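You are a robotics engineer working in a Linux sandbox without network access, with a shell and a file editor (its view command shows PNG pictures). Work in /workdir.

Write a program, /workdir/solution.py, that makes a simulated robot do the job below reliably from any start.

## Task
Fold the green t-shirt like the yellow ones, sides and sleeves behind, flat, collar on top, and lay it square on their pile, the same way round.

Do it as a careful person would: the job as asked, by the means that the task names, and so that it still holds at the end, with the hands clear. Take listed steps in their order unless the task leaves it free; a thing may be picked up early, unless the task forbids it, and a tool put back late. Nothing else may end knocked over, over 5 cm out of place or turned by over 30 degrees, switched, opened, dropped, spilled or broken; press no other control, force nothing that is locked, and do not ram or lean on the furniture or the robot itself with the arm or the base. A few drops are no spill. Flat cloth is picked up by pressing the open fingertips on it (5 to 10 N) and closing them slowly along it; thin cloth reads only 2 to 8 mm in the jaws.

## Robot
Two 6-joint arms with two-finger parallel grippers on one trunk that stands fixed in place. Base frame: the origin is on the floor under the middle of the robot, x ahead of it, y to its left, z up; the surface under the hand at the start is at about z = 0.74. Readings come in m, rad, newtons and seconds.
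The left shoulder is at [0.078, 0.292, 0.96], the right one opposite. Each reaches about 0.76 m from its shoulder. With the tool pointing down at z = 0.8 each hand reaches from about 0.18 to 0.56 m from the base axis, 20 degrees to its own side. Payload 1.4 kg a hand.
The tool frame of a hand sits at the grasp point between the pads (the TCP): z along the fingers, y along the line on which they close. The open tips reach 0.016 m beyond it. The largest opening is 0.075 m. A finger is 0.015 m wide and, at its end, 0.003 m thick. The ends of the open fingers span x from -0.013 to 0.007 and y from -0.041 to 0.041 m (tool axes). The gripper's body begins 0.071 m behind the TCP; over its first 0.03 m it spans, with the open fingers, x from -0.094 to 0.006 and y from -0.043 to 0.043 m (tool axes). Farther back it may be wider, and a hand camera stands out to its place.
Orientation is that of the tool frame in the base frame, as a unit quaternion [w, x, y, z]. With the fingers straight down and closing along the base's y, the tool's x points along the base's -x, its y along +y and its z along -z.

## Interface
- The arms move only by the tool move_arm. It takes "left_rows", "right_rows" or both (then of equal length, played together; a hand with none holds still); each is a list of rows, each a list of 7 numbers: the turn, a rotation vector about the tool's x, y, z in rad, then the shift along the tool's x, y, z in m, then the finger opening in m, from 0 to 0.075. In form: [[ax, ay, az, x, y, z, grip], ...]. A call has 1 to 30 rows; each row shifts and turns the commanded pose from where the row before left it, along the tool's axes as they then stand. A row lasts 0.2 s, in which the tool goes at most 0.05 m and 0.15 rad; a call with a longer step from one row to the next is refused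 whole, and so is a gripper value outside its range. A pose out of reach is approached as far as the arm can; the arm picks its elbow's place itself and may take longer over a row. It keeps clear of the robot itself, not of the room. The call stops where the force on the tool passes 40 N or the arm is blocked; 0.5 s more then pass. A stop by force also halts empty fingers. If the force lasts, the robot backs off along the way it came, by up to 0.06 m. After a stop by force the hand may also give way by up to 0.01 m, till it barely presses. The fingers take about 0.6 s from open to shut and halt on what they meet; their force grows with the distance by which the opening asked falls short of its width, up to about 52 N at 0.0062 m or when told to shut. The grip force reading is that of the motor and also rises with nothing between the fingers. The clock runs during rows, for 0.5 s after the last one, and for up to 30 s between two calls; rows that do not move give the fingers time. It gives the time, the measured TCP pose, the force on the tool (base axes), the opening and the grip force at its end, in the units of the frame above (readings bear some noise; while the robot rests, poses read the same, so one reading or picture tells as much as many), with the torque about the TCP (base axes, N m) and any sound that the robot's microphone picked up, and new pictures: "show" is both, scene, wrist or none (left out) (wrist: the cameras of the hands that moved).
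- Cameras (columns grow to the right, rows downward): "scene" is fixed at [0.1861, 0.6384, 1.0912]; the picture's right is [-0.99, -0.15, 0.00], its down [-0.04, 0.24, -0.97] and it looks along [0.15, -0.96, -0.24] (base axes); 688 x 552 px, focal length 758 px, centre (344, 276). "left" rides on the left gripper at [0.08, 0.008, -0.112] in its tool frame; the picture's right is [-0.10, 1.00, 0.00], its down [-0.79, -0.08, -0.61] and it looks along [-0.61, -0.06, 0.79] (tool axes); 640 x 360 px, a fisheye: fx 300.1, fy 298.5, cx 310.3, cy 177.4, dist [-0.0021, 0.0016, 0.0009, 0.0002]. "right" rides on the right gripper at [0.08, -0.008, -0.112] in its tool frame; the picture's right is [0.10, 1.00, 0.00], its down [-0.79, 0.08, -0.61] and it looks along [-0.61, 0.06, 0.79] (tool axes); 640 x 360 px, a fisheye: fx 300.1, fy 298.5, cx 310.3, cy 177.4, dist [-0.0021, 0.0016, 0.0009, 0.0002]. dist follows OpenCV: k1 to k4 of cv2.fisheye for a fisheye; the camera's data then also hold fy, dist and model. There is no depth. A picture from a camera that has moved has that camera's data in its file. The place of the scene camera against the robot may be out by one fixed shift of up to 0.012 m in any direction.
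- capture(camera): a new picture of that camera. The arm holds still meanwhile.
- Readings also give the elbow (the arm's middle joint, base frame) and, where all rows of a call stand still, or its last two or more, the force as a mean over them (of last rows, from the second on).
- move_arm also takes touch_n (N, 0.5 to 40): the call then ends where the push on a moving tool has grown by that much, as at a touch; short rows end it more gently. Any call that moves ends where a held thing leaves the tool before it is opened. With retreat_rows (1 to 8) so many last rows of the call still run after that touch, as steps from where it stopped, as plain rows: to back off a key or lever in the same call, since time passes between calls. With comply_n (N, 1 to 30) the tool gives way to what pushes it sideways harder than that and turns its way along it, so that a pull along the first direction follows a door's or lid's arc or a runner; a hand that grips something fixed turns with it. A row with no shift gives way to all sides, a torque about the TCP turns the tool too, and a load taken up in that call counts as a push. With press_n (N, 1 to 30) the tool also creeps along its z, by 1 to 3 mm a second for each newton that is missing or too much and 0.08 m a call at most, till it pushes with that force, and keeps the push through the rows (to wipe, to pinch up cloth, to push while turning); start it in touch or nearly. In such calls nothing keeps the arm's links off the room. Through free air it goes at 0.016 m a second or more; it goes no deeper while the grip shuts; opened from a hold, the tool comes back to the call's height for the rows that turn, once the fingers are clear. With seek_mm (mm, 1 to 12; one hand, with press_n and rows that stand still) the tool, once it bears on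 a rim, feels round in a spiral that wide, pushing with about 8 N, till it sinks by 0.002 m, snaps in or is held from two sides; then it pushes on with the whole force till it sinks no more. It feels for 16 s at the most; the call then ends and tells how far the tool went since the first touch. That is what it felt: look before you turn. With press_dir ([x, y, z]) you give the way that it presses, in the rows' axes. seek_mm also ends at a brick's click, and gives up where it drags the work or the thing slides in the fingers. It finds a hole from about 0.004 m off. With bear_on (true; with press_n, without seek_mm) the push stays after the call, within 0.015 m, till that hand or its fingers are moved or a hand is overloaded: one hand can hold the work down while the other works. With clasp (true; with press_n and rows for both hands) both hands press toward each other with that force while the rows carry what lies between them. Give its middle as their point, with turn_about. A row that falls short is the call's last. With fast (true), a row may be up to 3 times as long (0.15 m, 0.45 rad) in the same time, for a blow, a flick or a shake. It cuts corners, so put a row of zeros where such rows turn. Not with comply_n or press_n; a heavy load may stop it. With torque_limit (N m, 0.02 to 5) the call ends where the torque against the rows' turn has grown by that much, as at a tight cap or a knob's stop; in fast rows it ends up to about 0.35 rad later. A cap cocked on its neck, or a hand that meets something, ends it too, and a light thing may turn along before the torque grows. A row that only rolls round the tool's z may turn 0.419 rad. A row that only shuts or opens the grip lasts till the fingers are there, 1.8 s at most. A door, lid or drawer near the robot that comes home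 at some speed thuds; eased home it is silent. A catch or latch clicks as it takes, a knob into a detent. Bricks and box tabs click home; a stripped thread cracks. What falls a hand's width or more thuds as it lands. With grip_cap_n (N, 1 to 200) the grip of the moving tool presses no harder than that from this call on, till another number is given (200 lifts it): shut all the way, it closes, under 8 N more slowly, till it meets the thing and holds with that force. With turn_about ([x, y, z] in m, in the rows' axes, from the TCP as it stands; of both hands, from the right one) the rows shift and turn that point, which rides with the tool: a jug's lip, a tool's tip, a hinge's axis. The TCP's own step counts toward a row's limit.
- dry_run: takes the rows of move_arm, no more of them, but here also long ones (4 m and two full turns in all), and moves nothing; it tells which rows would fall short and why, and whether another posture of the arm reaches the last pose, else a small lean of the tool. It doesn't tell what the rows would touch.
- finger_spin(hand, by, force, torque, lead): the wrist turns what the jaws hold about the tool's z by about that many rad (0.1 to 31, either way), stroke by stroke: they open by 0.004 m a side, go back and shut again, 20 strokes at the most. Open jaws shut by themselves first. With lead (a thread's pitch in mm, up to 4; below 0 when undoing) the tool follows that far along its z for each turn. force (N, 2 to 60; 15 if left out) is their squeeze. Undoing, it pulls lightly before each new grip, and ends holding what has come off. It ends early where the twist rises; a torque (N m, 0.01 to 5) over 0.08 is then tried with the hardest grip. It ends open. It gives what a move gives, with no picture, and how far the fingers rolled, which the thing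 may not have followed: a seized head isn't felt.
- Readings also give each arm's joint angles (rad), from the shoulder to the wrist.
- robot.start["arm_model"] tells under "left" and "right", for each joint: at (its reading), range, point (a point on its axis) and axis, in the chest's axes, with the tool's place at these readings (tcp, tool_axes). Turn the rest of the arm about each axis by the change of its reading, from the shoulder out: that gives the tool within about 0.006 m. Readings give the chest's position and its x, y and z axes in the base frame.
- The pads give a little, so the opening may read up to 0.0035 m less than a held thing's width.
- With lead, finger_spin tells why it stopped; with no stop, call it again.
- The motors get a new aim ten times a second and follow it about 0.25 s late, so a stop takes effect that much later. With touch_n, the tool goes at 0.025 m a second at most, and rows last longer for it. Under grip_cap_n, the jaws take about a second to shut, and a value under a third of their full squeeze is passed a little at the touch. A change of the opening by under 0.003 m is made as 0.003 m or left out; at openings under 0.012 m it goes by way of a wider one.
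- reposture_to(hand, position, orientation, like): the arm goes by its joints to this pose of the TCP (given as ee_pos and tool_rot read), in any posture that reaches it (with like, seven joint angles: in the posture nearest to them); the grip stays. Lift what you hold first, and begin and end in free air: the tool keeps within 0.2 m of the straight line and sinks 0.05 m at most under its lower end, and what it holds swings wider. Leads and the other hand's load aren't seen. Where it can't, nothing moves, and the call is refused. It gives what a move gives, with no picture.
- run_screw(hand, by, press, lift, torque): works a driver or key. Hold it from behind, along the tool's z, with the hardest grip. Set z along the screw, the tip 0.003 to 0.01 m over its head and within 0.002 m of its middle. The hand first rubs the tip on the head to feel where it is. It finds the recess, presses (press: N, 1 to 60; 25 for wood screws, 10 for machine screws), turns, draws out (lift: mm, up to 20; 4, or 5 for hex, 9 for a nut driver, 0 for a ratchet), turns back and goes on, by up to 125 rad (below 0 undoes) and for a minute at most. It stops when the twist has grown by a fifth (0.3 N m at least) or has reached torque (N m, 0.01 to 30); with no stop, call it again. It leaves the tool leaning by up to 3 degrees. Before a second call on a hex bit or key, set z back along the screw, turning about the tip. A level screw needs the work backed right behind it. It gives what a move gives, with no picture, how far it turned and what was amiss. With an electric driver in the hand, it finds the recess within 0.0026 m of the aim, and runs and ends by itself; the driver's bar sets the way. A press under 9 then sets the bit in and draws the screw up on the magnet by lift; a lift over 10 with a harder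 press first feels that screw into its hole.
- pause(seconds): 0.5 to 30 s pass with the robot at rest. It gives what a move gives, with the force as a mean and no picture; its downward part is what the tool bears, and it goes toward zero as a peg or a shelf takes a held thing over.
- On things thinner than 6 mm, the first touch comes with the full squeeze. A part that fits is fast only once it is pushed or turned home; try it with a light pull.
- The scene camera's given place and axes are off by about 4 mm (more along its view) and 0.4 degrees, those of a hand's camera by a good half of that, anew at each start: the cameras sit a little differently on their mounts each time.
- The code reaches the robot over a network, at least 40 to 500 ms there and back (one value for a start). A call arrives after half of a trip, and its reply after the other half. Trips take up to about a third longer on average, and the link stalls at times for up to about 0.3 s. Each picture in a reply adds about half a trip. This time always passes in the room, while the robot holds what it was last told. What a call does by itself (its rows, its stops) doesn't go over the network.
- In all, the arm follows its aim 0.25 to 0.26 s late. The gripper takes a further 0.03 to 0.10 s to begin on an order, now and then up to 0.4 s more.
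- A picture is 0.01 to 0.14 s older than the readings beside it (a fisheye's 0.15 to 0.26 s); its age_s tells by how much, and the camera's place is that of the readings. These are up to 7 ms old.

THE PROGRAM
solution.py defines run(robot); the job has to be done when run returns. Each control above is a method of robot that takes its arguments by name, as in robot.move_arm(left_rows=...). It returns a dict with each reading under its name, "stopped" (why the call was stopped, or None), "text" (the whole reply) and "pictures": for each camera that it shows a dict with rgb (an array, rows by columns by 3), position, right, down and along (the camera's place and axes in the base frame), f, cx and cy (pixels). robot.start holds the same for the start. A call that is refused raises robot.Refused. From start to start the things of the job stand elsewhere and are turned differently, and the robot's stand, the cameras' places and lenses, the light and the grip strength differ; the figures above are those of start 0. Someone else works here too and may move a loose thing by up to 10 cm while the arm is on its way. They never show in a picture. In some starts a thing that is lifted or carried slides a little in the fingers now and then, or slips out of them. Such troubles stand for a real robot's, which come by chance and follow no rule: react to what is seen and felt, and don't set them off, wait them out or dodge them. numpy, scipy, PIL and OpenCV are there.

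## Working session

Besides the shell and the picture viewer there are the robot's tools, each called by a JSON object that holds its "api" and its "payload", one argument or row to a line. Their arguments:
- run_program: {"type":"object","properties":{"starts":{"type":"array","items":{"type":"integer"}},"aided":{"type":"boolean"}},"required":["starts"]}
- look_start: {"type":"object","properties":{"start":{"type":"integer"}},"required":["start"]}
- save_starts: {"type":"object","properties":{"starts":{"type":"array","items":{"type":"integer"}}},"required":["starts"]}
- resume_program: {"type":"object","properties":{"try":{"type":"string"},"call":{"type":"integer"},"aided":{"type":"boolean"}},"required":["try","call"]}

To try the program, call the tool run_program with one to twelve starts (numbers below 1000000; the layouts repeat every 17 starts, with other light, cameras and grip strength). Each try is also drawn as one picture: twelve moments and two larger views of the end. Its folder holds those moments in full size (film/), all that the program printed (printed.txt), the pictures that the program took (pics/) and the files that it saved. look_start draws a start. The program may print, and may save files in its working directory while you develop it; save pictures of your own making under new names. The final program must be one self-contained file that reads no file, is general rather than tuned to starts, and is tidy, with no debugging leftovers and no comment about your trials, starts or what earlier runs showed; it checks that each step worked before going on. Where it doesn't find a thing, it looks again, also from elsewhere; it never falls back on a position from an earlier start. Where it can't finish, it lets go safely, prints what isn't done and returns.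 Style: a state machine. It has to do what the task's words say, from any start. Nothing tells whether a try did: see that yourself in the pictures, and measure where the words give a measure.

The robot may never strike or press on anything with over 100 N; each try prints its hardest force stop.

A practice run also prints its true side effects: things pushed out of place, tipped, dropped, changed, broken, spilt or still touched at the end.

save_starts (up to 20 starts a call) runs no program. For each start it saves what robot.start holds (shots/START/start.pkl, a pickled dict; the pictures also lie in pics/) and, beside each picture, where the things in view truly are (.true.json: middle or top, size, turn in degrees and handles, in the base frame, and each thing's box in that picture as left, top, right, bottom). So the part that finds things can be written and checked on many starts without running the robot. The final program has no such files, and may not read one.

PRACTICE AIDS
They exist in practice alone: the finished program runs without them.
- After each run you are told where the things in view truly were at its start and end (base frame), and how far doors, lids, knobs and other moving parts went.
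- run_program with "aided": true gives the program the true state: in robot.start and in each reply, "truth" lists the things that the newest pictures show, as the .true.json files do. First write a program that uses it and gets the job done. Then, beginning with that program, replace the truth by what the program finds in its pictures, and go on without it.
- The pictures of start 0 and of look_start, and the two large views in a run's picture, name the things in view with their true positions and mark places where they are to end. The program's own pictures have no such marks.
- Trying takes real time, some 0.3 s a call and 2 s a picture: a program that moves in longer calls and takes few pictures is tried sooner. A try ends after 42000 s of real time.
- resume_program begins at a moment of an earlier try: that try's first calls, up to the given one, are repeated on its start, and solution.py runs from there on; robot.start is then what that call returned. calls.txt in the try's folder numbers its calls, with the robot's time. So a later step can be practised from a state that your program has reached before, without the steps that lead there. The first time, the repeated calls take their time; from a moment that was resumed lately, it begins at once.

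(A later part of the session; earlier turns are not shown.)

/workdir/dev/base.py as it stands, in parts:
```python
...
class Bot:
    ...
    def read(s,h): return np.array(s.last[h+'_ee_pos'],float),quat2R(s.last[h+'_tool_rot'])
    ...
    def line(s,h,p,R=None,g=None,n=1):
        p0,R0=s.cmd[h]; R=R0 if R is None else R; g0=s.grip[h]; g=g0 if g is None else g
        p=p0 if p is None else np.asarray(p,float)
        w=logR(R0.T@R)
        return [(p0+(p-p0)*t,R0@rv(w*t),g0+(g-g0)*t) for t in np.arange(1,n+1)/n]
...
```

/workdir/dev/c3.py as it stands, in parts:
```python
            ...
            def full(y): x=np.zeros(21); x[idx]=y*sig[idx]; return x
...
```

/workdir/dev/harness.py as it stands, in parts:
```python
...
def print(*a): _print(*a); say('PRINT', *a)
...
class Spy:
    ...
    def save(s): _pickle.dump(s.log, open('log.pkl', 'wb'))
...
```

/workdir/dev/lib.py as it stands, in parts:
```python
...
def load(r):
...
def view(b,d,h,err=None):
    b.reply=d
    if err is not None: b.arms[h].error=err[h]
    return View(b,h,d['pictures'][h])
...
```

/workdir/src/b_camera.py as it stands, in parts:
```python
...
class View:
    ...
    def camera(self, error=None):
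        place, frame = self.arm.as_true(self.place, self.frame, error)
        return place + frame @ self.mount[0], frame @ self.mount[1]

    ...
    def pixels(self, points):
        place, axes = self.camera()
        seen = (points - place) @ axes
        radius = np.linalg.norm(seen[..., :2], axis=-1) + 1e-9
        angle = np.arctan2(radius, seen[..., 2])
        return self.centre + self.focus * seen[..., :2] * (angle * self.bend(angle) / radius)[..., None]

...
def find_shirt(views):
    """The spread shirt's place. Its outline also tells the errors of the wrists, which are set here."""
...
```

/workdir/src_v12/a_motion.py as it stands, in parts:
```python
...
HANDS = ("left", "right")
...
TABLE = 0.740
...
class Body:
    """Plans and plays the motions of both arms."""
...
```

View /workdir/dev/v.png

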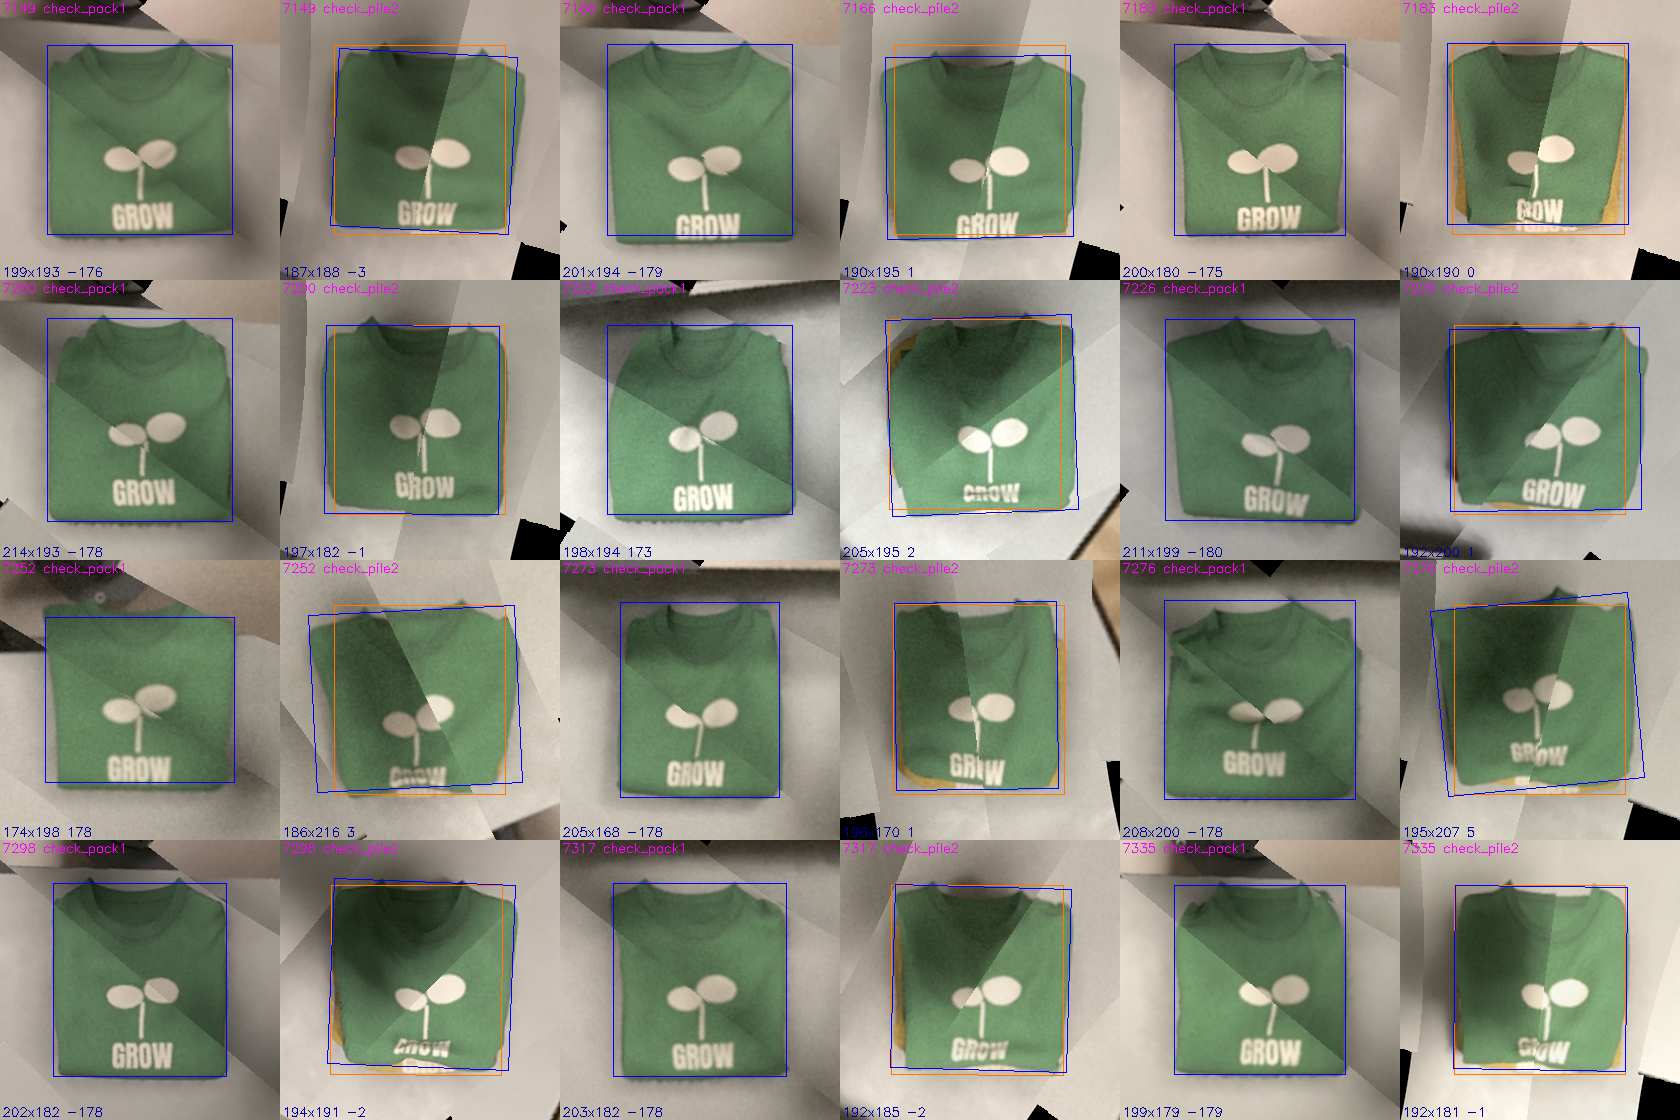

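```bash
cd /workdir; cd dev && export OMP_NUM_THREADS=1; cat e13.py; cat tags.py | head -40; cat lib.py | head -80
```

```text
class Trial(Job):
    def __init__(s,robot):
        super().__init__(robot); v=start_no()//17%12
        s.tow_height=[.125,.14,.155][v%3]
        s.cuff_goal,s.cuff_apex,s.cuff_tilt=[((.285,.024),.11,12),((.28,.024),.105,18)][v%2]
import sys,glob,os,pickle,re
from PIL import Image,ImageDraw
# usage: tags.py cols height runprefix starts(comma|all) "tag/cam[/crop]" ...
cols=int(sys.argv[1]); H=int(sys.argv[2]); ims=[]
runs=sorted(glob.glob(f'/workdir/runs/{sys.argv[3]}_*'),key=lambda r:int(re.findall(r'start(\d+)',r)[0]))
if sys.argv[4]!='all': runs=[r for r in runs if re.findall(r'start(\d+)',r)[0] in sys.argv[4].split(',')]
for r in runs:
    L=pickle.load(open(r+'/log.pkl','rb'))
    for a in sys.argv[5:]:
        tag,cam,*crop=a.split('/'); idx=-1
        if '#' in tag: tag,idx=tag.split('#'); idx=int(idx)
        c=[d for d in L if re.fullmatch(tag,d['tag']) and d['pictures'] and cam in d['pictures']]
        im=Image.fromarray(c[idx]['pictures'][cam]['rgb']) if c and idx<len(c) else Image.new('RGB',(640,360))
        if im.size==(688,552): im=im.crop((0,165,688,552)).resize((640,360))
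        if crop: im=im.crop(tuple(map(int,crop[0].split(','))))
        im=im.resize((im.size[0]*H//im.size[1],H),Image.LANCZOS).point(lambda v:int(255*(v/255)**0.75))
        d=ImageDraw.Draw(im); t=re.findall(r'start(\d+)',r)[0]+' '+tag; d.rectangle((0,0,6*len(t)+4,11),fill='black'); d.text((2,0),t,fill='white'); ims.append(im)
rows=[ims[i:i+cols] for i in range(0,len(ims),cols)]
M=Image.new('RGB',(max(sum(i.size[0] for i in r) for r in rows),H*len(rows)))
for j,r in enumerate(rows):
    x=0
    for im in r: M.paste(im,(x,H*j)); x+=im.size[0]
M.save('/workdir/dev/'+os.environ.get('O','v')+'.png'); print(M.size)
import sys,glob,re,pickle,os
exec(open('/workdir/src/a_motion.py').read()); exec(open('/workdir/src/b_camera.py').read())
np.set_printoptions(precision=3,suppress=True,linewidth=170)
def runs(pre,starts='all'):
    R=sorted(glob.glob(f'/workdir/runs/{pre}_*'),key=no); return [r for r in R if (starts=='all' or str(no(r)) in starts.split(',')) and os.path.exists(r+'/log.pkl')]
def no(r): return int(re.findall(r'start(\d+)',r)[0])
def load(r):
    L=pickle.load(open(r+'/log.pkl','rb'))
    for d in L: d['tag']=d['tag'].replace('.set_pack','')
    class R: start=L[0]
    b=Body(R)
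    if len(L[-1]['error']['left'])==6:
        if not os.path.exists(r+'/cal.pkl'):
            S=[d for d in L if d['tag']=='survey1.views']; assert find_shirt([view(b,d,h) for d in [L[0],S[0],S[3]] for h in HANDS])
            pickle.dump({h:b.arms[h].error for h in HANDS},open(r+'/cal.pkl','wb'))
        L[-1]['error']=pickle.load(open(r+'/cal.pkl','rb'))
    for h in HANDS: b.arms[h].error=L[-1]['error'][h]
    return L,b
def view(b,d,h,err=None):
    b.reply=d
    if err is not None: b.arms[h].error=err[h]
    return View(b,h,d['pictures'][h])
def views(L,b,tag,hands=HANDS):
    out=[]
    for h in hands:
        c=[d for d in L if re.fullmatch(tag,d['tag']) and d['pictures'] and h in d['pictures']]
        if c: out.append(view(b,c[-1],h,L[-1]['error']))
    return out
def truth(r,name):
    t=r.get('truth')
    if isinstance(t,dict): t=t.get('things')
    return [x for x in (t or []) if name in x['name']]
def shirt_truth(t):
    c=np.array(t['own_corners']+[t['neck']])[:,:2]
    M=np.array([[0,-.1507],[0,.1507],[.306,.2303],[.306,-.2303],[.385,0]])
    a=M-M.mean(0); b=c-c.mean(0); ang=np.arctan2((a[:,0]*b[:,1]-a[:,1]*b[:,0]).sum(),(a*b).sum())
    return Spot(*c.mean(0),np.degrees(ang)).moved(*-M.mean(0))
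```

```bash
cd /workdir && cut -c1-230 runs/019_start7252/say.txt | grep -v KNOW | head -120
```

```text
1 survey1.go n=7 t=2.2 rt=5 | l [368,64,959,-10,-2,3] d[-2,4,-1] F[-4,2,-2] w=74.9/0 | r [326,-400,1000,-7,-2,3] d[-4,0,0] F[2,-1,0] w=74.9/0
2 survey1.views n=1 t=3.1 rt=10 | l [368,64,959,-10,-2,3] d[-1,2,-1] F[-3,1,-2] w=74.9/0 | r [326,-403,1000,-5,-2,3] d[-2,-3,0] F[2,-1,2] w=74.9/0
3 survey1.go n=5 t=5.2 rt=15 | r [369,-266,1017,-79,12,-9] d[-6,-3,-3] F[1,0,1] w=74.9/0
4 survey1.views n=1 t=6.1 rt=19 | r [372,-264,1019,-82,12,-10] d[0,0,0] F[2,-1,2] w=74.9/0
5 survey1.go n=11 t=9.2 rt=26 | r [375,-318,1018,82,-12,-8] d[-1,4,-2] F[-1,0,-1] w=74.9/0
6 survey1.views n=1 t=10.1 rt=29 | r [377,-319,1019,85,-12,-9] d[1,1,0] F[-1,-1,-1] w=74.9/0
7 survey1.go n=5 t=12.1 rt=34 | l [430,165,976,-76,9,-4] d[0,-5,-4] F[2,-2,1] w=19.8/0 | r [432,-166,984,80,-11,-5] d[2,4,4] F[-2,-2,-2] w=20.5/0
8 survey1.views n=1 t=12.9 rt=39 | l [431,166,976,-77,9,-4] d[1,-1,-2] F[0,-1,0] w=19.8/0 | r [431,-167,984,79,-10,-5] d[0,1,2] F[-3,-2,-1] w=20.5/0
9 centre1.slide.hover.go n=4 t=16.5 rt=51 | l [365,151,790,-21,2,0] d[-3,11,3] F[0,0,1] w=44.8/0 | r [468,-73,785,73,0,0] d[-6,-8,-2] F[-3,-2,-1] w=45.4/0
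10 centre1.slide.views n=1 t=17.4 rt=56 | l [371,145,787,-18,1,2] d[4,0,-2] F[0,-1,0] w=44.8/0 | r [471,-68,785,72,0,2] d[0,1,-1] F[-4,-2,0] w=45.4/0
11 centre1.slide.press n=4 t=19.1 rt=68 | l [371,139,746,-16,0,3] d[3,-1,1] F[0,0,2] w=44.8/0 | r [474,-64,748,72,0,2] d[0,1,3] F[0,-1,1] w=45.4/0
12 centre1.slide.press.still n=5 t=20.9 rt=145 | l [372,139,741,-16,0,3] d[4,-1,-4] F[0,0,9] w=44.8/0 | r [474,-64,740,72,0,2] d[0,1,-5] F[-1,-2,8] w=45.4/0
13 centre1.slide n=15 t=24.6 rt=357 | l [308,139,743,-46,1,5] d[12,-8,4] F[4,-1,9] w=44.8/0 | r [286,-80,742,41,0,4] d[6,5,5] F[3,-1,11] w=45.1/0
14 centre1.slide.rise n=2 t=25.8 rt=408 | l [315,134,783,-46,0,5] d[6,-5,0] F[0,-1,-2] w=44.8/0 | r [290,-75,780,40,1,4] d[3,5,-1] F[1,0,-1] w=45.4/0
15 check_shirt1.go n=5 t=27.9 rt=413 | l [453,194,985,-74,12,-1] d[3,-4,5] F[-3,2,0] w=19.8/0 | r [452,-133,979,76,-13,-1] d[1,8,-1] F[-3,-2,-1] w=20.5/0
16 check_shirt1.views n=1 t=28.8 rt=417 | l [447,199,986,-76,11,-3] d[-4,3,3] F[-2,1,1] w=19.8/0 | r [446,-139,979,78,-11,-3] d[-4,-1,0] F[-3,-3,-1] w=20.5/0
  RES check_shirt1.views <0.250,0.032,-1.0> 0.748 own [[-6,-145,2],[1,153,2],[304,231,3],[299,-229,3],[380,0,2]]
  RES check_shirt1.views <0.250,0.032,-1.0> 0.748 cor [[-6,-145,2],[299,-229,3],[304,231,3],[1,153,2],[380,0,2]]
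17 fold_side1.pinch.hover.go n=7 t=32.3 rt=427 | l [260,-92,786,4,1,-6] d[-7,15,4] F[-2,2,0] w=43.8/0 | r [520,-206,786,-27,-2,4] d[-9,-9,4] F[-1,0,1] w=44.5/0
18 fold_side1.pinch.views n=1 t=33.3 rt=432 | l [260,-97,786,7,0,-6] d[-4,3,2] F[-2,4,0] w=43.8/0 | r [523,-204,786,-29,-1,5] d[-2,-2,2] F[-3,-1,1] w=44.5/0
19 fold_side1.pinch.press n=4 t=35.1 rt=449 | l [265,-109,748,9,0,-6] d[-2,2,2] F[0,1,1] w=27.8/0 | r [524,-202,748,-31,0,4] d[-3,-2,3] F[-1,0,0] w=28.5/0
20 fold_side1.pinch.press.still n=5 t=37.0 rt=537 | l [264,-110,744,9,0,-6] d[-3,2,-2] F[0,2,10] w=27.8/0 | r [524,-201,740,-31,0,4] d[-3,-1,-5] F[-2,0,9] w=28.2/0
21 fold_side1.pinch.still n=1 t=38.1 rt=590 | l [261,-106,745,9,1,-7] d[-5,5,5] F[-1,4,9] w=2.6/51 | r [528,-196,740,-31,2,4] d[1,4,4] F[2,0,10] w=1.6/50
22 fold_side1.carry n=6 t=40.2 rt=716 | l [260,-72,783,4,-2,0] d[-7,2,-3] F[2,-2,0] w=2.6/51 | r [544,-109,849,-12,-3,19] d[4,3,-1] F[-4,-1,0] w=1.6/51
23 fold_side1.carry n=4 t=42.0 rt=838 | l [263,-31,780,0,-6,0] d[-6,5,-4] F[2,-2,-2] w=2.6/51 | r [546,-29,837,9,-7,24] d[0,-5,-1] F[-4,-2,0] w=1.6/51
24 fold_side1.carry n=4 t=43.8 rt=894 | l [263,-8,755,-4,-13,-4] d[-7,3,-1] F[0,0,1] w=2.6/50 | r [546,28,758,24,-7,26] d[0,-7,-1] F[-2,-1,0] w=1.6/51
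25 fold_side1.release.still n=1 t=49.8 rt=1072 | l [263,-9,754,-4,-14,-4] d[-7,2,-2] F[0,0,0] w=20.5/0 | r [548,31,757,25,-6,27] d[2,-5,-3] F[1,2,0] w=20.5/0
26 fold_side1.release n=3 t=51.3 rt=1141 | l [258,18,796,-4,-16,-1] d[-6,-2,-4] F[0,-1,-1] w=20.5/0 | r [555,62,799,27,-2,31] d[6,1,-3] F[4,3,1] w=20.5/0
27 check_shirt2.go n=6 t=53.6 rt=1209 | l [438,197,974,-72,11,-2] d[-10,-1,-6] F[-3,2,-1] w=20.5/0 | r [455,-113,956,74,-11,3] d[7,4,-4] F[2,1,1] w=20.5/0
28 check_shirt2.views n=1 t=54.5 rt=1214 | l [434,202,976,-76,10,-4] d[-9,5,-1] F[-3,1,-1] w=20.5/0 | r [452,-116,956,76,-10,2] d[1,-1,-2] F[3,2,2] w=20.5/0
  RES check_shirt2.views <0.248,0.033,-1.6> 0.762 own [[-1,-11,15],[-5,145,1],[301,224,2],[314,31,15],[377,-8,2]]
  RES check_shirt2.views <0.248,0.033,-1.6> 0.762 cor [[-8,-71,1],[355,-91,5],[301,224,2],[-5,145,1],[377,-8,2]]
29 fold_side2.pinch.hover.go n=7 t=57.7 rt=1221 | l [521,252,783,24,2,2] d[-13,11,1] F[-3,1,1] w=44.5/0 | r [263,157,783,-14,1,-7] d[-6,-12,1] F[-2,-2,1] w=44.5/0
30 fold_side2.pinch.views n=1 t=58.6 rt=1226 | l [525,250,782,26,1,2] d[-2,3,0] F[0,0,1] w=44.5/0 | r [263,162,782,-18,1,-7] d[-3,-2,-1] F[-2,-3,0] w=44.5/0
31 fold_side2.pinch.press n=3 t=60.2 rt=1242 | l [528,246,747,28,1,2] d[-6,5,1] F[0,0,0] w=28.5/0 | r [264,171,749,-19,0,-7] d[-5,0,3] F[0,0,2] w=27.5/0
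32 fold_side2.pinch.press.still n=5 t=62.1 rt=1299 | l [530,245,740,28,1,2] d[-4,5,-5] F[0,2,10] w=28.2/0 | r [264,172,743,-19,0,-7] d[-5,0,-3] F[0,-4,12] w=27.5/0
33 fold_side2.pinch.still n=1 t=63.2 rt=1335 | l [533,242,740,28,-1,2] d[-1,1,4] F[-3,1,10] w=1.9/51 | r [260,169,743,-19,0,-8] d[-8,-3,5] F[3,0,12] w=1.9/50
34 fold_side2.carry n=6 t=65.3 rt=1406 | l [542,153,845,9,-2,12] d[0,-1,-5] F[1,-1,-1] w=1.9/51 | r [259,132,781,-12,4,-3] d[-10,-2,-5] F[1,2,-1] w=1.9/51
35 fold_side2.carry n=4 t=67.2 rt=1466 | l [543,66,836,-10,1,17] d[-1,0,-1] F[-4,2,0] w=1.6/51 | r [261,91,778,-9,8,-4] d[-7,-5,-6] F[1,3,-1] w=1.9/51
36 fold_side2.carry n=4 t=69.0 rt=1517 | l [535,11,757,-23,4,19] d[-6,4,-2] F[0,1,0] w=1.6/51 | r [262,69,753,-8,12,-10] d[-5,-1,-2] F[0,-1,2] w=1.9/51
37 fold_side2.release.still n=1 t=70.9 rt=1573 | l [538,10,757,-23,5,20] d[-3,3,-2] F[-1,0,0] w=19.8/0 | r [262,70,752,-8,13,-10] d[-5,0,-3] F[-1,0,0] w=19.8/0
38 fold_side2.release n=3 t=72.7 rt=1606 | l [540,-19,796,-24,6,24] d[2,1,-7] F[4,-3,0] w=19.8/0 | r [254,42,792,-7,10,-3] d[-7,2,-6] F[2,0,-1] w=19.8/0
39 check_strip1.go n=6 t=75.2 rt=1611 | l [442,169,954,-75,10,2] d[0,0,-6] F[3,0,1] w=19.8/0 | r [435,-124,951,74,-9,3] d[-7,-2,-9] F[0,-1,0] w=19.8/0
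40 check_strip1.views n=1 t=76.0 rt=1615 | l [439,169,954,-77,10,2] d[-2,1,-3] F[4,-2,0] w=19.8/0 | r [434,-125,952,76,-9,2] d[-4,-2,-4] F[2,1,1] w=19.8/0
  RES check_strip1.views <0.242,0.029,-1.6> 0.777 own [[-1,1,13],[1,36,14],[314,-10,17],[314,46,11],[374,9,2]]
  RES check_strip1.views <0.242,0.029,-1.6> 0.777 cor [[-7,-57,1],[354,-75,5],[359,90,18],[-5,90,2],[374,9,2]]
41 fold_half1.hover.go n=5 t=79.1 rt=1628 | l [591,93,781,-72,1,28] d[-2,3,-1] F[-5,1,1] w=48.6/0 | r [586,-55,777,72,0,31] d[-10,-9,-5] F[0,0,1] w=48.6/0
42 fold_half1.views n=1 t=80.0 rt=1643 | l [592,91,781,-72,1,28] d[0,0,0] F[-3,0,1] w=48.6/0 | r [587,-53,776,73,0,32] d[-3,-2,-3] F[2,1,0] w=48.6/0
43 fold_half1.pinch.hover.go n=1 t=81.7 rt=1657 | l [592,90,781,-73,1,29] d[0,-1,-1] F[-4,1,0] w=48.6/0 | r [590,-46,782,75,-1,33] d[1,-1,0] F[-4,-2,0] w=48.6/0
44 fold_half1.pinch.views n=1 t=82.6 rt=1666 | l [592,90,782,-73,1,29] d[1,-1,0] F[-5,0,0] w=48.6/0 | r [589,-46,782,75,-1,33] d[0,-1,0] F[-5,-2,1] w=48.6/0
45 fold_half1.pinch.press n=3 t=84.1 rt=1696 | l [587,94,750,-73,-1,28] d[-4,-1,0] F[1,0,2] w=32.6/0 | r [584,-43,750,76,0,31] d[-5,1,0] F[0,0,1] w=32.6/0
46 fold_half1.pinch.press.still n=5 t=86.0 rt=1761 | l [587,91,747,-73,-1,29] d[-3,-3,-3] F[-2,2,8] w=32.6/0 | r [584,-41,747,76,1,32] d[-5,3,-3] F[0,-2,8] w=33.0/0
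47 fold_half1.pinch.still n=1 t=91.7 rt=1969 | l [586,87,747,-74,-1,30] d[-4,-6,4] F[-3,1,9] w=4.5/9 | r [586,-37,748,77,1,33] d[-3,6,4] F[0,0,8] w=3.8/9
48 fold_half1.carry n=18 t=96.2 rt=2111 | l [238,106,764,-99,14,31] d[-8,2,-6] F[-1,-1,1] w=4.2/6 | r [233,-36,767,97,-11,31] d[-9,-2,-3] F[0,0,2] w=3.5/8
49 fold_half1.release.still n=1 t=97.6 rt=2155 | l [244,104,766,-98,15,32] d[-3,-1,-4] F[1,0,0] w=24.0/0 | r [237,-34,768,96,-12,32] d[-6,0,-2] F[0,-1,2] w=24.3/0
50 fold_half1.release n=5 t=99.7 rt=2207 | l [213,111,808,-107,9,31] d[0,-4,-4] F[0,1,0] w=24.0/0 | r [200,-43,812,98,5,38] d[-4,-1,-2] F[1,0,0] w=24.3/0
51 check_pack1.go n=7 t=101.8 rt=2247 | l [477,331,926,-3,-1,12] d[17,1,-4] F[-2,0,-1] w=24.0/0
52 check_pack1.go n=7 t=103.9 rt=2252 | r [379,-314,1012,86,-13,-8] d[6,7,-7] F[0,-1,-1] w=74.9/0
53 check_pack1.views n=1 t=104.8 rt=2255 | r [372,-318,1014,87,-12,-9] d[-3,-1,-2] F[0,-1,-1] w=74.9/0
  RES check_pack1.views <0.318,0.030,177.1> 0.774 own [[80,3,8],[81,-29,9],[35,-24,8],[67,-27,16],[96,-8,-20]]
  RES check_pack1.views <0.318,0.030,177.1> 0.774 cor [[97,93,-6],[-78,74,17],[-74,-97,13],[103,-107,2],[96,-8,-20]]
54 check_pack1.go n=11 t=107.9 rt=2261 | r [368,-270,1018,-79,11,-8] d[-3,-9,-2] F[0,0,0] w=74.9/0
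55 check_pack1.views n=1 t=109.0 rt=2265 | r [369,-269,1019,-82,11,-9] d[0,-3,0] F[0,1,0] w=74.9/0
  RES check_pack1.views <0.318,0.030,177.1> 0.774 own [[80,3,8],[81,-29,9],[35,-24,8],[67,-27,16],[96,-8,-20]]
  RES check_pack1.views <0.318,0.030,177.1> 0.774 cor [[97,93,-6],[-78,74,17],[-74,-97,13],[103,-107,2],[96,-8,-20]]
56 check_pack1.go n=6 t=111.6 rt=2271 | r [270,7,1025,-34,12,-10] d[7,-3,5] F[-2,-2,-1] w=74.9/0
57 check_pack1.views n=1 t=112.4 rt=2274 | r [270,8,1025,-34,12,-10] d[3,0,2] F[-1,-1,-3] w=74.9/0
  RES check_pack1.views <0.318,0.030,177.1> 0.774 own [[80,3,8],[81,-29,9],[35,-24,8],[67,-27,16],[96,-8,-20]]
  RES check_pack1.views <0.318,0.030,177.1> 0.774 cor [[97,93,-6],[-78,74,17],[-74,-97,13],[103,-107,2],[96,-8,-20]]
58 check_pack1.go n=11 t=115.5 rt=2280 | r [306,-24,1018,133,-12,-8] d[-4,4,-2] F[-1,-2,-1] w=74.9/0
59 check_pack1.views n=1 t=116.5 rt=2284 | r [309,-24,1019,136,-12,-9] d[1,2,0] F[0,0,1] w=74.9/0
  RES check_pack1.views <0.318,0.030,177.1> 0.774 own [[80,3,8],[81,-29,9],[35,-24,8],[67,-27,16],[96,-8,-20]]
  RES check_pack1.views <0.318,0.030,177.1> 0.774 cor [[97,93,-6],[-78,74,17],[-74,-97,13],[103,-107,2],[96,-8,-20]]
60 tow1.pinch.hover.go n=5 t=118.5 rt=2288 | r [389,109,793,120,-1,12] d[-2,-7,3] F[-2,-4,-1] w=67.8/0
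61 tow1.pinch.views n=1 t=119.3 rt=2291 | r [388,112,793,119,-1,13] d[-2,-1,1] F[-4,-4,1] w=67.8/0
62 tow1.pinch.press n=3 t=120.8 rt=2306 | r [392,113,758,118,0,14] d[-1,-1,3] F[0,0,1] w=51.8/0
63 tow1.pinch.press.still n=5 t=122.8 rt=2360 | r [393,113,748,118,0,14] d[-1,0,-7] F[-2,-2,9] w=52.2/0
64 tow1.pinch.still n=1 t=124.3 rt=2410 | r [390,112,748,118,1,14] d[-3,-1,3] F[1,2,11] w=4.5/51
65 tow1.carry n=19 t=129.3 rt=2623 | r [606,-161,811,32,13,25] d[5,3,-7] F[0,0,0] w=4.2/51
66 tow1.carry n=18 t=133.8 rt=2812 | r [364,-332,803,-68,17,8] d[-6,6,-6] F[2,-1,0] w=3.8/51
67 tow1.catch_up n=1 t=134.9 rt=2860 | r [379,-341,811,-69,19,10] d[2,3,-4] F[-1,2,0] w=3.8/50
68 tow1.release.still n=1 t=136.0 rt=2901 | r [378,-341,810,-69,19,10] d[1,3,-5] F[-1,1,0] w=34.9/0
69 tow1.release n=3 t=137.3 rt=2938 | r [346,-355,845,-70,19,10] d[6,0,-8] F[1,0,-1] w=34.9/0
70 check_pile1.go n=4 t=139.0 rt=2942 | r [387,-266,1016,-82,15,-9] d[14,-3,-4] F[-2,0,-1] w=74.9/0
71 check_pile1.views n=1 t=139.9 rt=2945 | r [376,-263,1016,-83,12,-10] d[-3,1,-2] F[-2,0,-1] w=74.9/0
  RES check_pile1.views <0.418,-0.289,-20.0> 0.82 own [[111,25,41],[111,-15,42],[70,-10,48],[104,-5,48],[117,5,21]]
  RES check_pile1.views <0.418,-0.289,-20.0> 0.82 cor [[-40,-77,61],[117,-95,25],[118,106,39],[-42,73,50],[117,5,21]]
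72 check_pile1.go n=11 t=143.1 rt=2951 | r [367,-317,1013,84,-10,-8] d[-5,5,-7] F[1,0,-1] w=74.9/0
73 check_pile1.views n=1 t=144.0 rt=2955 | r [368,-318,1013,85,-10,-9] d[-2,2,-3] F[2,1,1] w=74.9/0
  RES check_pile1.views <0.418,-0.289,-20.0> 0.82 own [[111,25,41],[111,-15,42],[70,-10,48],[104,-5,48],[117,5,21]]
  RES check_pile1.views <0.418,-0.289,-20.0> 0.82 cor [[-40,-77,61],[117,-95,25],[118,106,39],[-42,73,50],[117,5,21]]
74 square1.pinch.hover.go n=13 t=147.7 rt=2963 | r [374,-276,830,-104,-2,1] d[-12,-1,-1] F[0,-1,0] w=57.9/0
75 square1.pinch.views n=1 t=148.6 rt=2966 | r [377,-277,830,-107,-1,1] d[-3,-1,-1] F[1,0,1] w=57.9/0
76 square1.pinch.press n=3 t=150.0 rt=2987 | r [376,-274,795,-109,-1,0] d[-4,-1,2] F[-1,1,1] w=41.9/0
77 square1.pinch.press.still n=5 t=151.9 rt=3048 | r [378,-274,783,-109,0,0] d[-2,-1,-11] F[-3,-1,11] w=41.9/0
78 square1.pinch.still n=1 t=153.0 rt=3090 | r [388,-274,783,-110,1,-1] d[8,-1,4] F[-1,-1,9] w=3.2/51
79 square1.carry n=5 t=154.8 rt=3144 | r [343,-256,801,-108,10,0] d[-6,2,-2] F[1,-1,0] w=3.2/51
80 square1.catch_up n=1 t=155.9 rt=3173 | r [354,-258,806,-109,12,-1] d[-2,3,0] F[-1,0,0] w=3.2/51
81 square1.release.still n=1 t=157.0 rt=3200 | r [355,-259,807,-109,12,-1] d[-1,2,0] F[-2,0,0] w=35.2/0
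82 square1.release n=3 t=158.4 rt=3222 | r [323,-244,849,-107,13,-2] d[6,3,1] F[0,0,-2] w=35.2/0
83 check_pile2.go n=4 t=159.9 rt=3225 | r [381,-267,1018,-86,14,-9] d[13,-8,-2] F[-1,0,-1] w=74.9/0
84 check_pile2.views n=1 t=160.8 rt=3229 | r [371,-264,1018,-85,12,-10] d[-3,-1,-1] F[-2,0,0] w=74.9/0
  RES check_pile2.views <0.418,-0.289,-20.0> 0.816 own [[72,27,51],[74,-14,51],[32,-9,48],[65,-2,50],[93,7,42]]
  RES check_pile2.views <0.418,-0.289,-20.0> 0.816 cor [[-90,-75,50],[79,-97,52],[74,116,53],[-97,76,46],[93,7,42]]
85 check_pile2.go n=11 t=164.0 rt=3236 | r [362,-311,1018,84,-11,-8] d[-7,8,-1] F[2,1,2] w=74.9/0
86 check_pile2.views n=1 t=164.9 rt=3240 | r [364,-312,1019,87,-11,-8] d[-1,3,0] F[-1,0,-2] w=74.9/0
  RES check_pile2.views <0.418,-0.289,-20.0> 0.816 own [[72,27,51],[74,-14,51],[32,-9,48],[65,-2,50],[93,7,42]]
  RES check_pile2.views <0.418,-0.289,-20.0> 0.816 cor [[-90,-75,50],[79,-97,52],[74,116,53],[-97,76,46],[93,7,42]]
PRINT Not done: the folded shirt lies on the pile, but does not match it. It measures 21.7 by 18.6 cm; its edges are up to 2.8 cm off the pile's.
87  n=6 t=167.0 rt=3245 | l [454,330,925,0,0,9] d[-6,0,-5] F[3,1,0] w=74.9/0 | r [453,-332,930,4,-1,8] d[-7,-2,0] F[-2,0,-1] w=74.9/0
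```

```bash
cd /workdir; ls shots | head -50 | tr '\n' ' '; ls shots/10 shots/10/pics; python - <<'E'
import json,glob
for f in glob.glob('shots/10/pics/*true.json')[:1]:
    print(open(f).read()[:1500])
E
cat dev/top.py
```

```text
0 1 10 11 12 13 14 15 16 2 3 4 5 6 7 8 9 shots/10:
pics
start.pkl

shots/10/pics:
000_left.json
000_left.png
000_left.true.json
000_right.json
000_right.png
000_right.true.json
000_scene.json
000_scene.png
000_scene.true.json
{"time_s": 0.0, "things": [{"name": "green t-shirt", "centre": [0.559, 0.112, 0.742], "corners": [[0.308, 0.152, 0.743], [0.447, -0.116, 0.742], [0.755, -0.045, 0.743], [0.543, 0.363, 0.743]], "top_z": 0.748, "own_corners": [[0.447, -0.116, 0.742], [0.308, 0.152, 0.743], [0.543, 0.363, 0.743], [0.755, -0.045, 0.743]], "lies_open": 1.0, "neck": [0.719, 0.195, 0.742], "box": [274, 344, 688, 552]}, {"name": "folded yellow t-shirt", "centre": [0.418, -0.289, 0.77], "size": [0.18, 0.199, 0.02], "yaw": -110.0, "tilt": 0, "foot_top_z": [0.76, 0.781]}, {"name": "folded yellow t-shirt", "centre": [0.421, -0.287, 0.75], "size": [0.18, 0.199, 0.02], "yaw": -113.0, "tilt": 0, "foot_top_z": [0.737, 0.762]}]}
from lib import *
from PIL import Image
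# usage: top.py cols run starts x0,x1,y0,y1,res tag[/z] ...   (merged top view of both hand cameras)
cols=int(sys.argv[1]); *box,res=map(float,sys.argv[4].split(',')); ims=[]
X,Y=np.meshgrid(np.arange(box[1],box[0],-res),np.arange(box[3],box[2],-res),indexing='ij')
for r in runs(sys.argv[2],sys.argv[3]):
    L,b=load(r)
    for a in sys.argv[5:]:
        tag,z=(a.split('/')+['0.748'])[:2]; P=np.stack([X,Y,X*0+float(z)],-1); im=np.zeros((*X.shape,3),np.uint8); best=np.full(X.shape,-9.)
        for v in views(L,b,tag):
            uv=v.pixels(P).astype(np.float32); rgb=v.picture['rgb']; i=cv2.remap(rgb,uv[...,0],uv[...,1],cv2.INTER_LINEAR)
            ok=cv2.erode(cv2.morphologyEx((v.masks["green"]|(rgb[...,0]>105)).astype(np.uint8),cv2.MORPH_CLOSE,np.ones((7,7))),np.ones((5,5)))
            sc=cv2.remap(ok,uv[...,0],uv[...,1],cv2.INTER_NEAREST)-np.linalg.norm(P-v.camera()[0],axis=-1); m=sc>best; im[m]=i[m]; best[m]=sc[m]
        im=(255*(im/255)**0.75).astype(np.uint8); px=lambda x,y:(int((box[3]-y)/res),int((box[1]-x)/res))
        for x in np.arange(0.1,0.8,0.05):
            for y in np.arange(-0.7,0.5,0.05): cv2.circle(im,px(x,y),0,(0,0,255),-1)
        cv2.putText(im,f'{no(r)} {tag}',(2,12),0,0.42,(255,0,255),1); ims.append(im)
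ims+=[ims[0]*0]*(-len(ims)%cols)
M=np.vstack([np.hstack(ims[i:i+cols]) for i in range(0,len(ims),cols)]); Image.fromarray(M).save('/workdir/dev/'+os.environ.get('O','v')+'.png'); print(M.shape)
```

```bash
cd /workdir/dev && export OMP_NUM_THREADS=1; cat > c33.py <<'E'
# table edges in all layouts: top view from the start pictures
from lib import *
from PIL import Image
res=.0035; box=(0.0,1.0,-.75,.6); X,Y=np.meshgrid(np.arange(box[1],box[0],-res),np.arange(box[3],box[2],-res),indexing='ij'); ims=[]
for n in range(17):
    d=pickle.load(open(f'../shots/{n}/start.pkl','rb'))
    class R: start=d
    b=Body(R); P=np.stack([X,Y,X*0+TABLE],-1); im=np.zeros((*X.shape,3),np.uint8); best=np.full(X.shape,-9.)
    V=[view(b,d,h) for h in HANDS]; find_shirt(V)
    for v in V:
        uv=v.pixels(P).astype(np.float32); i=cv2.remap(v.picture['rgb'],uv[...,0],uv[...,1],cv2.INTER_LINEAR)
        sc=cv2.remap(v.clear.astype(np.uint8),uv[...,0],uv[...,1],cv2.INTER_NEAREST)-np.linalg.norm(P-v.camera()[0],axis=-1); m=sc>best; im[m]=i[m]; best[m]=sc[m]
    px=lambda x,y:(int((box[3]-y)/res),int((box[1]-x)/res))
    for x in (.15,.2,.25): cv2.line(im,px(x,.1),px(x,-.05),(0,0,255),1)
    cv2.putText(im,f'{n}',(2,12),0,0.5,(255,0,255),1); ims.append(im)
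ims+=[ims[0]*0]*3
Image.fromarray(np.vstack([np.hstack(ims[i:i+5]) for i in range(0,20,5)])).save('v.png')
E
python c33.py
```

```text
(no output)
```

View /workdir/dev/v.png

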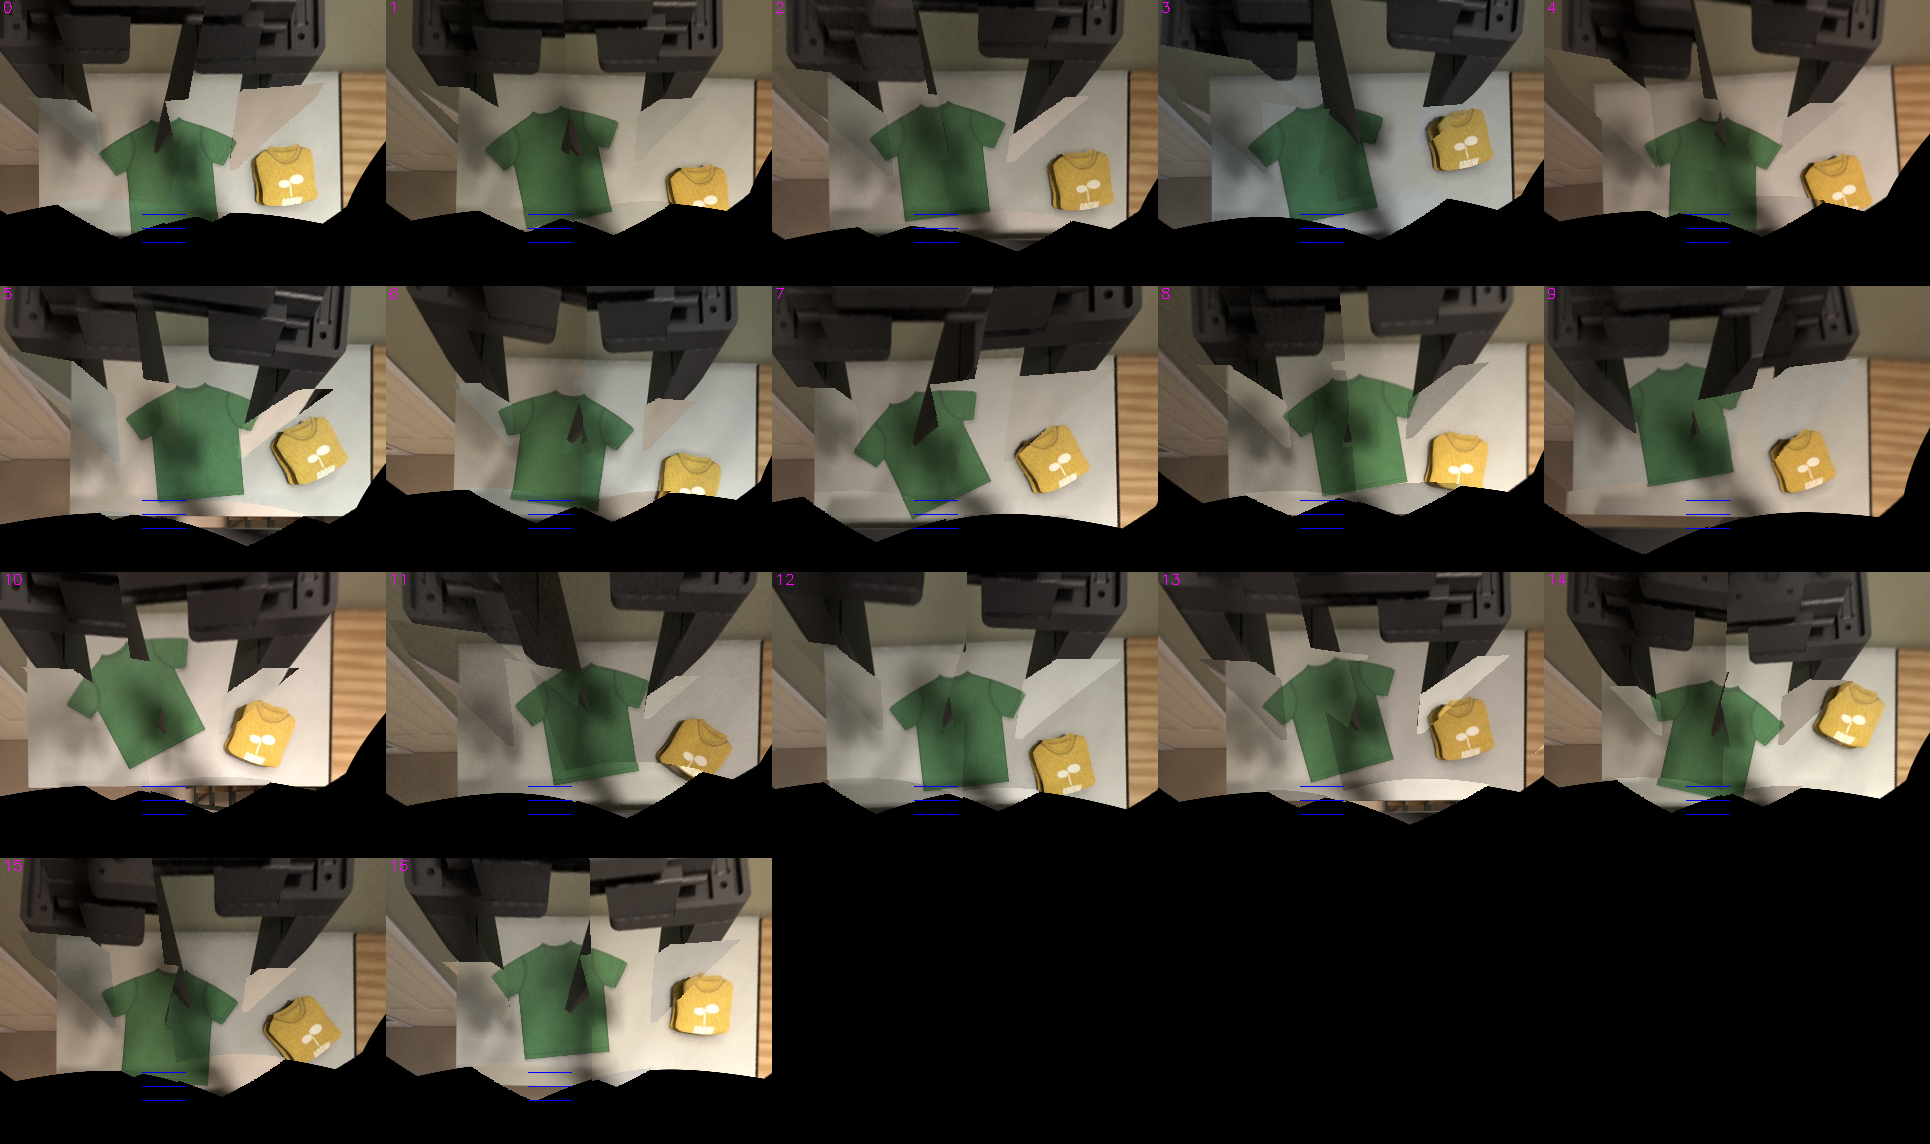

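```bash
cd /workdir; cd dev; export OMP_NUM_THREADS=1; cat c31.py; python c31.py 019 | cut -c1-5,128-420; python c30.py 019 | cut -c1-200; cat c30.py | head -30
```

```text
from lib import *
mm=lambda a:str((np.asarray(a)*1000).round().astype(int).tolist()).replace(' ','')
for pre in sys.argv[1:]:
  for r in runs(pre):
    L,b=load(r); I=[i for i,d in enumerate(L) if re.fullmatch('fold_half..carry',d['tag'])]
    if not I: continue
    i=I[-1]; k0=max(j for j in range(i) if L[j]['tag'].endswith('pinch.views')); V=L[k0]
    if len(V['pictures'])<2: continue
    g=truth(V,'green')[0]; S0=Spot(*V['job']['shirt']); c=np.array(g['corners'])[:,:2]; c=c[np.argsort(S0.local(c)[:,0])]
    hem,sh=c[:2].mean(0),c[2:].mean(0); S=Spot(*hem,bearing(sh-hem)); hm=lambda g:S.local(np.mean(g['own_corners'][:2],0)); nk=lambda g:S.local(g['neck'])
    h0,n0=hm(g),nk(g)*[0,1]
    def hands(d): b.reply=d; l,r=S.local(b.pose('left')),S.local(b.pose('right')); return f"{mm((l+r)/2):9s} span {mm(l-r):9s}"
    s=f"{no(r)} est {mm(S.local(S0.origin)):8s}"
    for d in (L[i-1],L[i]): g=truth(d,'green')[0]; s+=f" | H {hands(d)} hem {mm(hm(g)-h0):8s} top {mm(nk(g)-n0):9s}"
    D=[d for d in L[i:] if d['tag']=='check_pack1.views']
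    if D:
        g=truth(D[-1],'green')[0]; c=S.local(np.array(g['corners'])); c=c[np.argsort(c[:,0])]; f=c[2:][np.argsort(c[2:,1])]
        s+=f" | hem {mm(hm(g)-h0):8s} top {mm(nk(g)-n0):8s} fold {mm(f.mean(0)):9s} a{bearing(f[1]-f[0])-90:3.0f} OFF {mm(nk(g)-n0-hm(g)+h0):9s} z {mm(g['top_z']-TABLE)}"
    for t in ('check_pile1.views','check_pile2.views'):
        D=[d for d in L[i:] if d['tag']==t]
        if D:
            g=truth(D[-1],'green')[0]; j=[id(x) for x in L].index(id(D[-1])); S=Spot(0,0,L[min(j+1,len(L)-1)]['job']['pack'][2]+180); s+=f" > {mm(nk(g)-n0-hm(g)+h0):9s}"
    print(s)
7149    | hem [2,-7]   top [-20,12] fold [162,2]   a  0 OFF [-22,19]  z 34 > [-14,23]  > [-16,27] 
7166    | hem [-6,-12] top [-26,-2] fold [161,-11] a -2 OFF [-20,10]  z 33 > [-11,18]  > [-9,26]  
7183    | hem [-3,-27] top [-22,-14] fold [167,-9]  a  3 OFF [-19,13]  z 33 > [-3,21]   > [-4,18]  
7200    | hem [10,-2]  top [-38,-8] fold [155,-5]  a  0 OFF [-49,-6]  z 39 > [-35,-7]  > [-40,-5] 
7223    | hem [5,6]    top [-29,17] fold [158,-16] a -5 OFF [-34,11]  z 39 > [-11,16]  > [-21,16] 
7226    | hem [-4,-1]  top [-22,-2] fold [161,-15] a -6 OFF [-18,-2]  z 40 > [-9,8]    > [-9,7]   
7252    | hem [-4,-1]  top [-13,-5] fold [159,0]   a  1 OFF [-9,-4]   z 34 > [0,1]     > [-14,0]  
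7273    | hem [1,-8]   top [-28,-6] fold [159,-1]  a  0 OFF [-29,3]   z 37 > [-8,12]   > [-12,0]  
7276    | hem [9,-11]  top [-41,4]  fold [152,-6]  a  1 OFF [-50,15]  z 42 > [-25,25]  > [-45,28] 
7298    | hem [8,-5]   top [-20,-1] fold [169,-5]  a -1 OFF [-29,5]   z 37 > [-8,11]   > [-20,11] 
7317    | hem [6,3]    top [-21,-6] fold [162,7]   a  4 OFF [-27,-9]  z 36 > [-15,1]   > [-17,2]  
7335    | hem [10,2]   top [-26,-3] fold [167,11]  a -0 OFF [-36,-4]  z 44 > [-6,-1]   > [-21,1]  
from lib import *
rows=[]
for pre in sys.argv[1:]:
  for r in runs(pre):
    L,b=load(r)
    for i,d in enumerate(L):
        if re.fullmatch('fold_half..pinch.still',d['tag']) and L[i-1]['tag'].endswith('press'):
            k0=max(j for j in range(i) if L[j]['tag'].endswith('pinch.views')); V=L[k0]; g=truth(V,'green')[0]; S=Spot(*g['neck'][:2],V['job']['neck'][2]).moved(-.385,0)
            for h in HANDS:
                if h not in V['pictures']: continue
                k=SIDE[h]; b.reply=L[i-1]; p=b.pose(h); pl,fr=b.arms[h].as_true(*b.reading(h)); w=L[i-1][h+'_gripper_width']
                c=pl+np.array([[.007,w/2,.016],[.007,-w/2,.016]])@fr.T; c=c[np.argsort(-c[:,0])]; q=S.local(c)*[1,k]*1000
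                v=view(b,V,h); P=S.local(rim_points([v],CLOTH))*[1,k]*1000; m=(abs(P[:,0]-q[1,0])<6)&(P[:,1]>40); side=np.median(P[m,1])-q[1,1] if m.any() else 99
                m=(abs(P[:,1]-q[0,1]+3)<3)&(P[:,0]>q[0,0]-25); gap=q[0,0]-P[m,0].max() if m.any() else 99
                b.reply=d; p2=b.pose(h); g2=truth(d,'green'); drag=(S.local(g2[0]['neck'])[0]-.385)*1000 if g2 else 0
                rows.append((h[0],p[5],f"{no(r)} {d['tag'][9]} {h[0]} w {d[h+'_gripper_width']*1000:3.1f} {'MISS' if d[h+'_gripper_width']<.0007 else '    '} lean {p[5]:2.0f} head {k*(p[3]-S.heading):3.0f} tilt {k*p[4]:4.1f} op {w*1000:.0f} zc {1000*(c[0,2]-TABLE):4.1f} dz {1000*(p2[2]-p[2]):4.1f} out {q[0].round()} in {q[1].round()} side {side:3.0f} gap {gap:3.0f} F {L[i-1][h+'_wrist_force'][2]:.0f} drag {drag:.0f} dt {d['time']-L[i-1]['time']:.1f}"))
for r in sorted(rows): print(r[2])
```

```bash
cd /workdir/dev; export OMP_NUM_THREADS=1; python tags.py 4 330 019 7200,7273,7335,7298,7276,7252 'check_pile..views#-2/right/130,20,490,270' 'check_pile..views#-1/right/130,20,490,270'
```

```text
(1900, 990)
```

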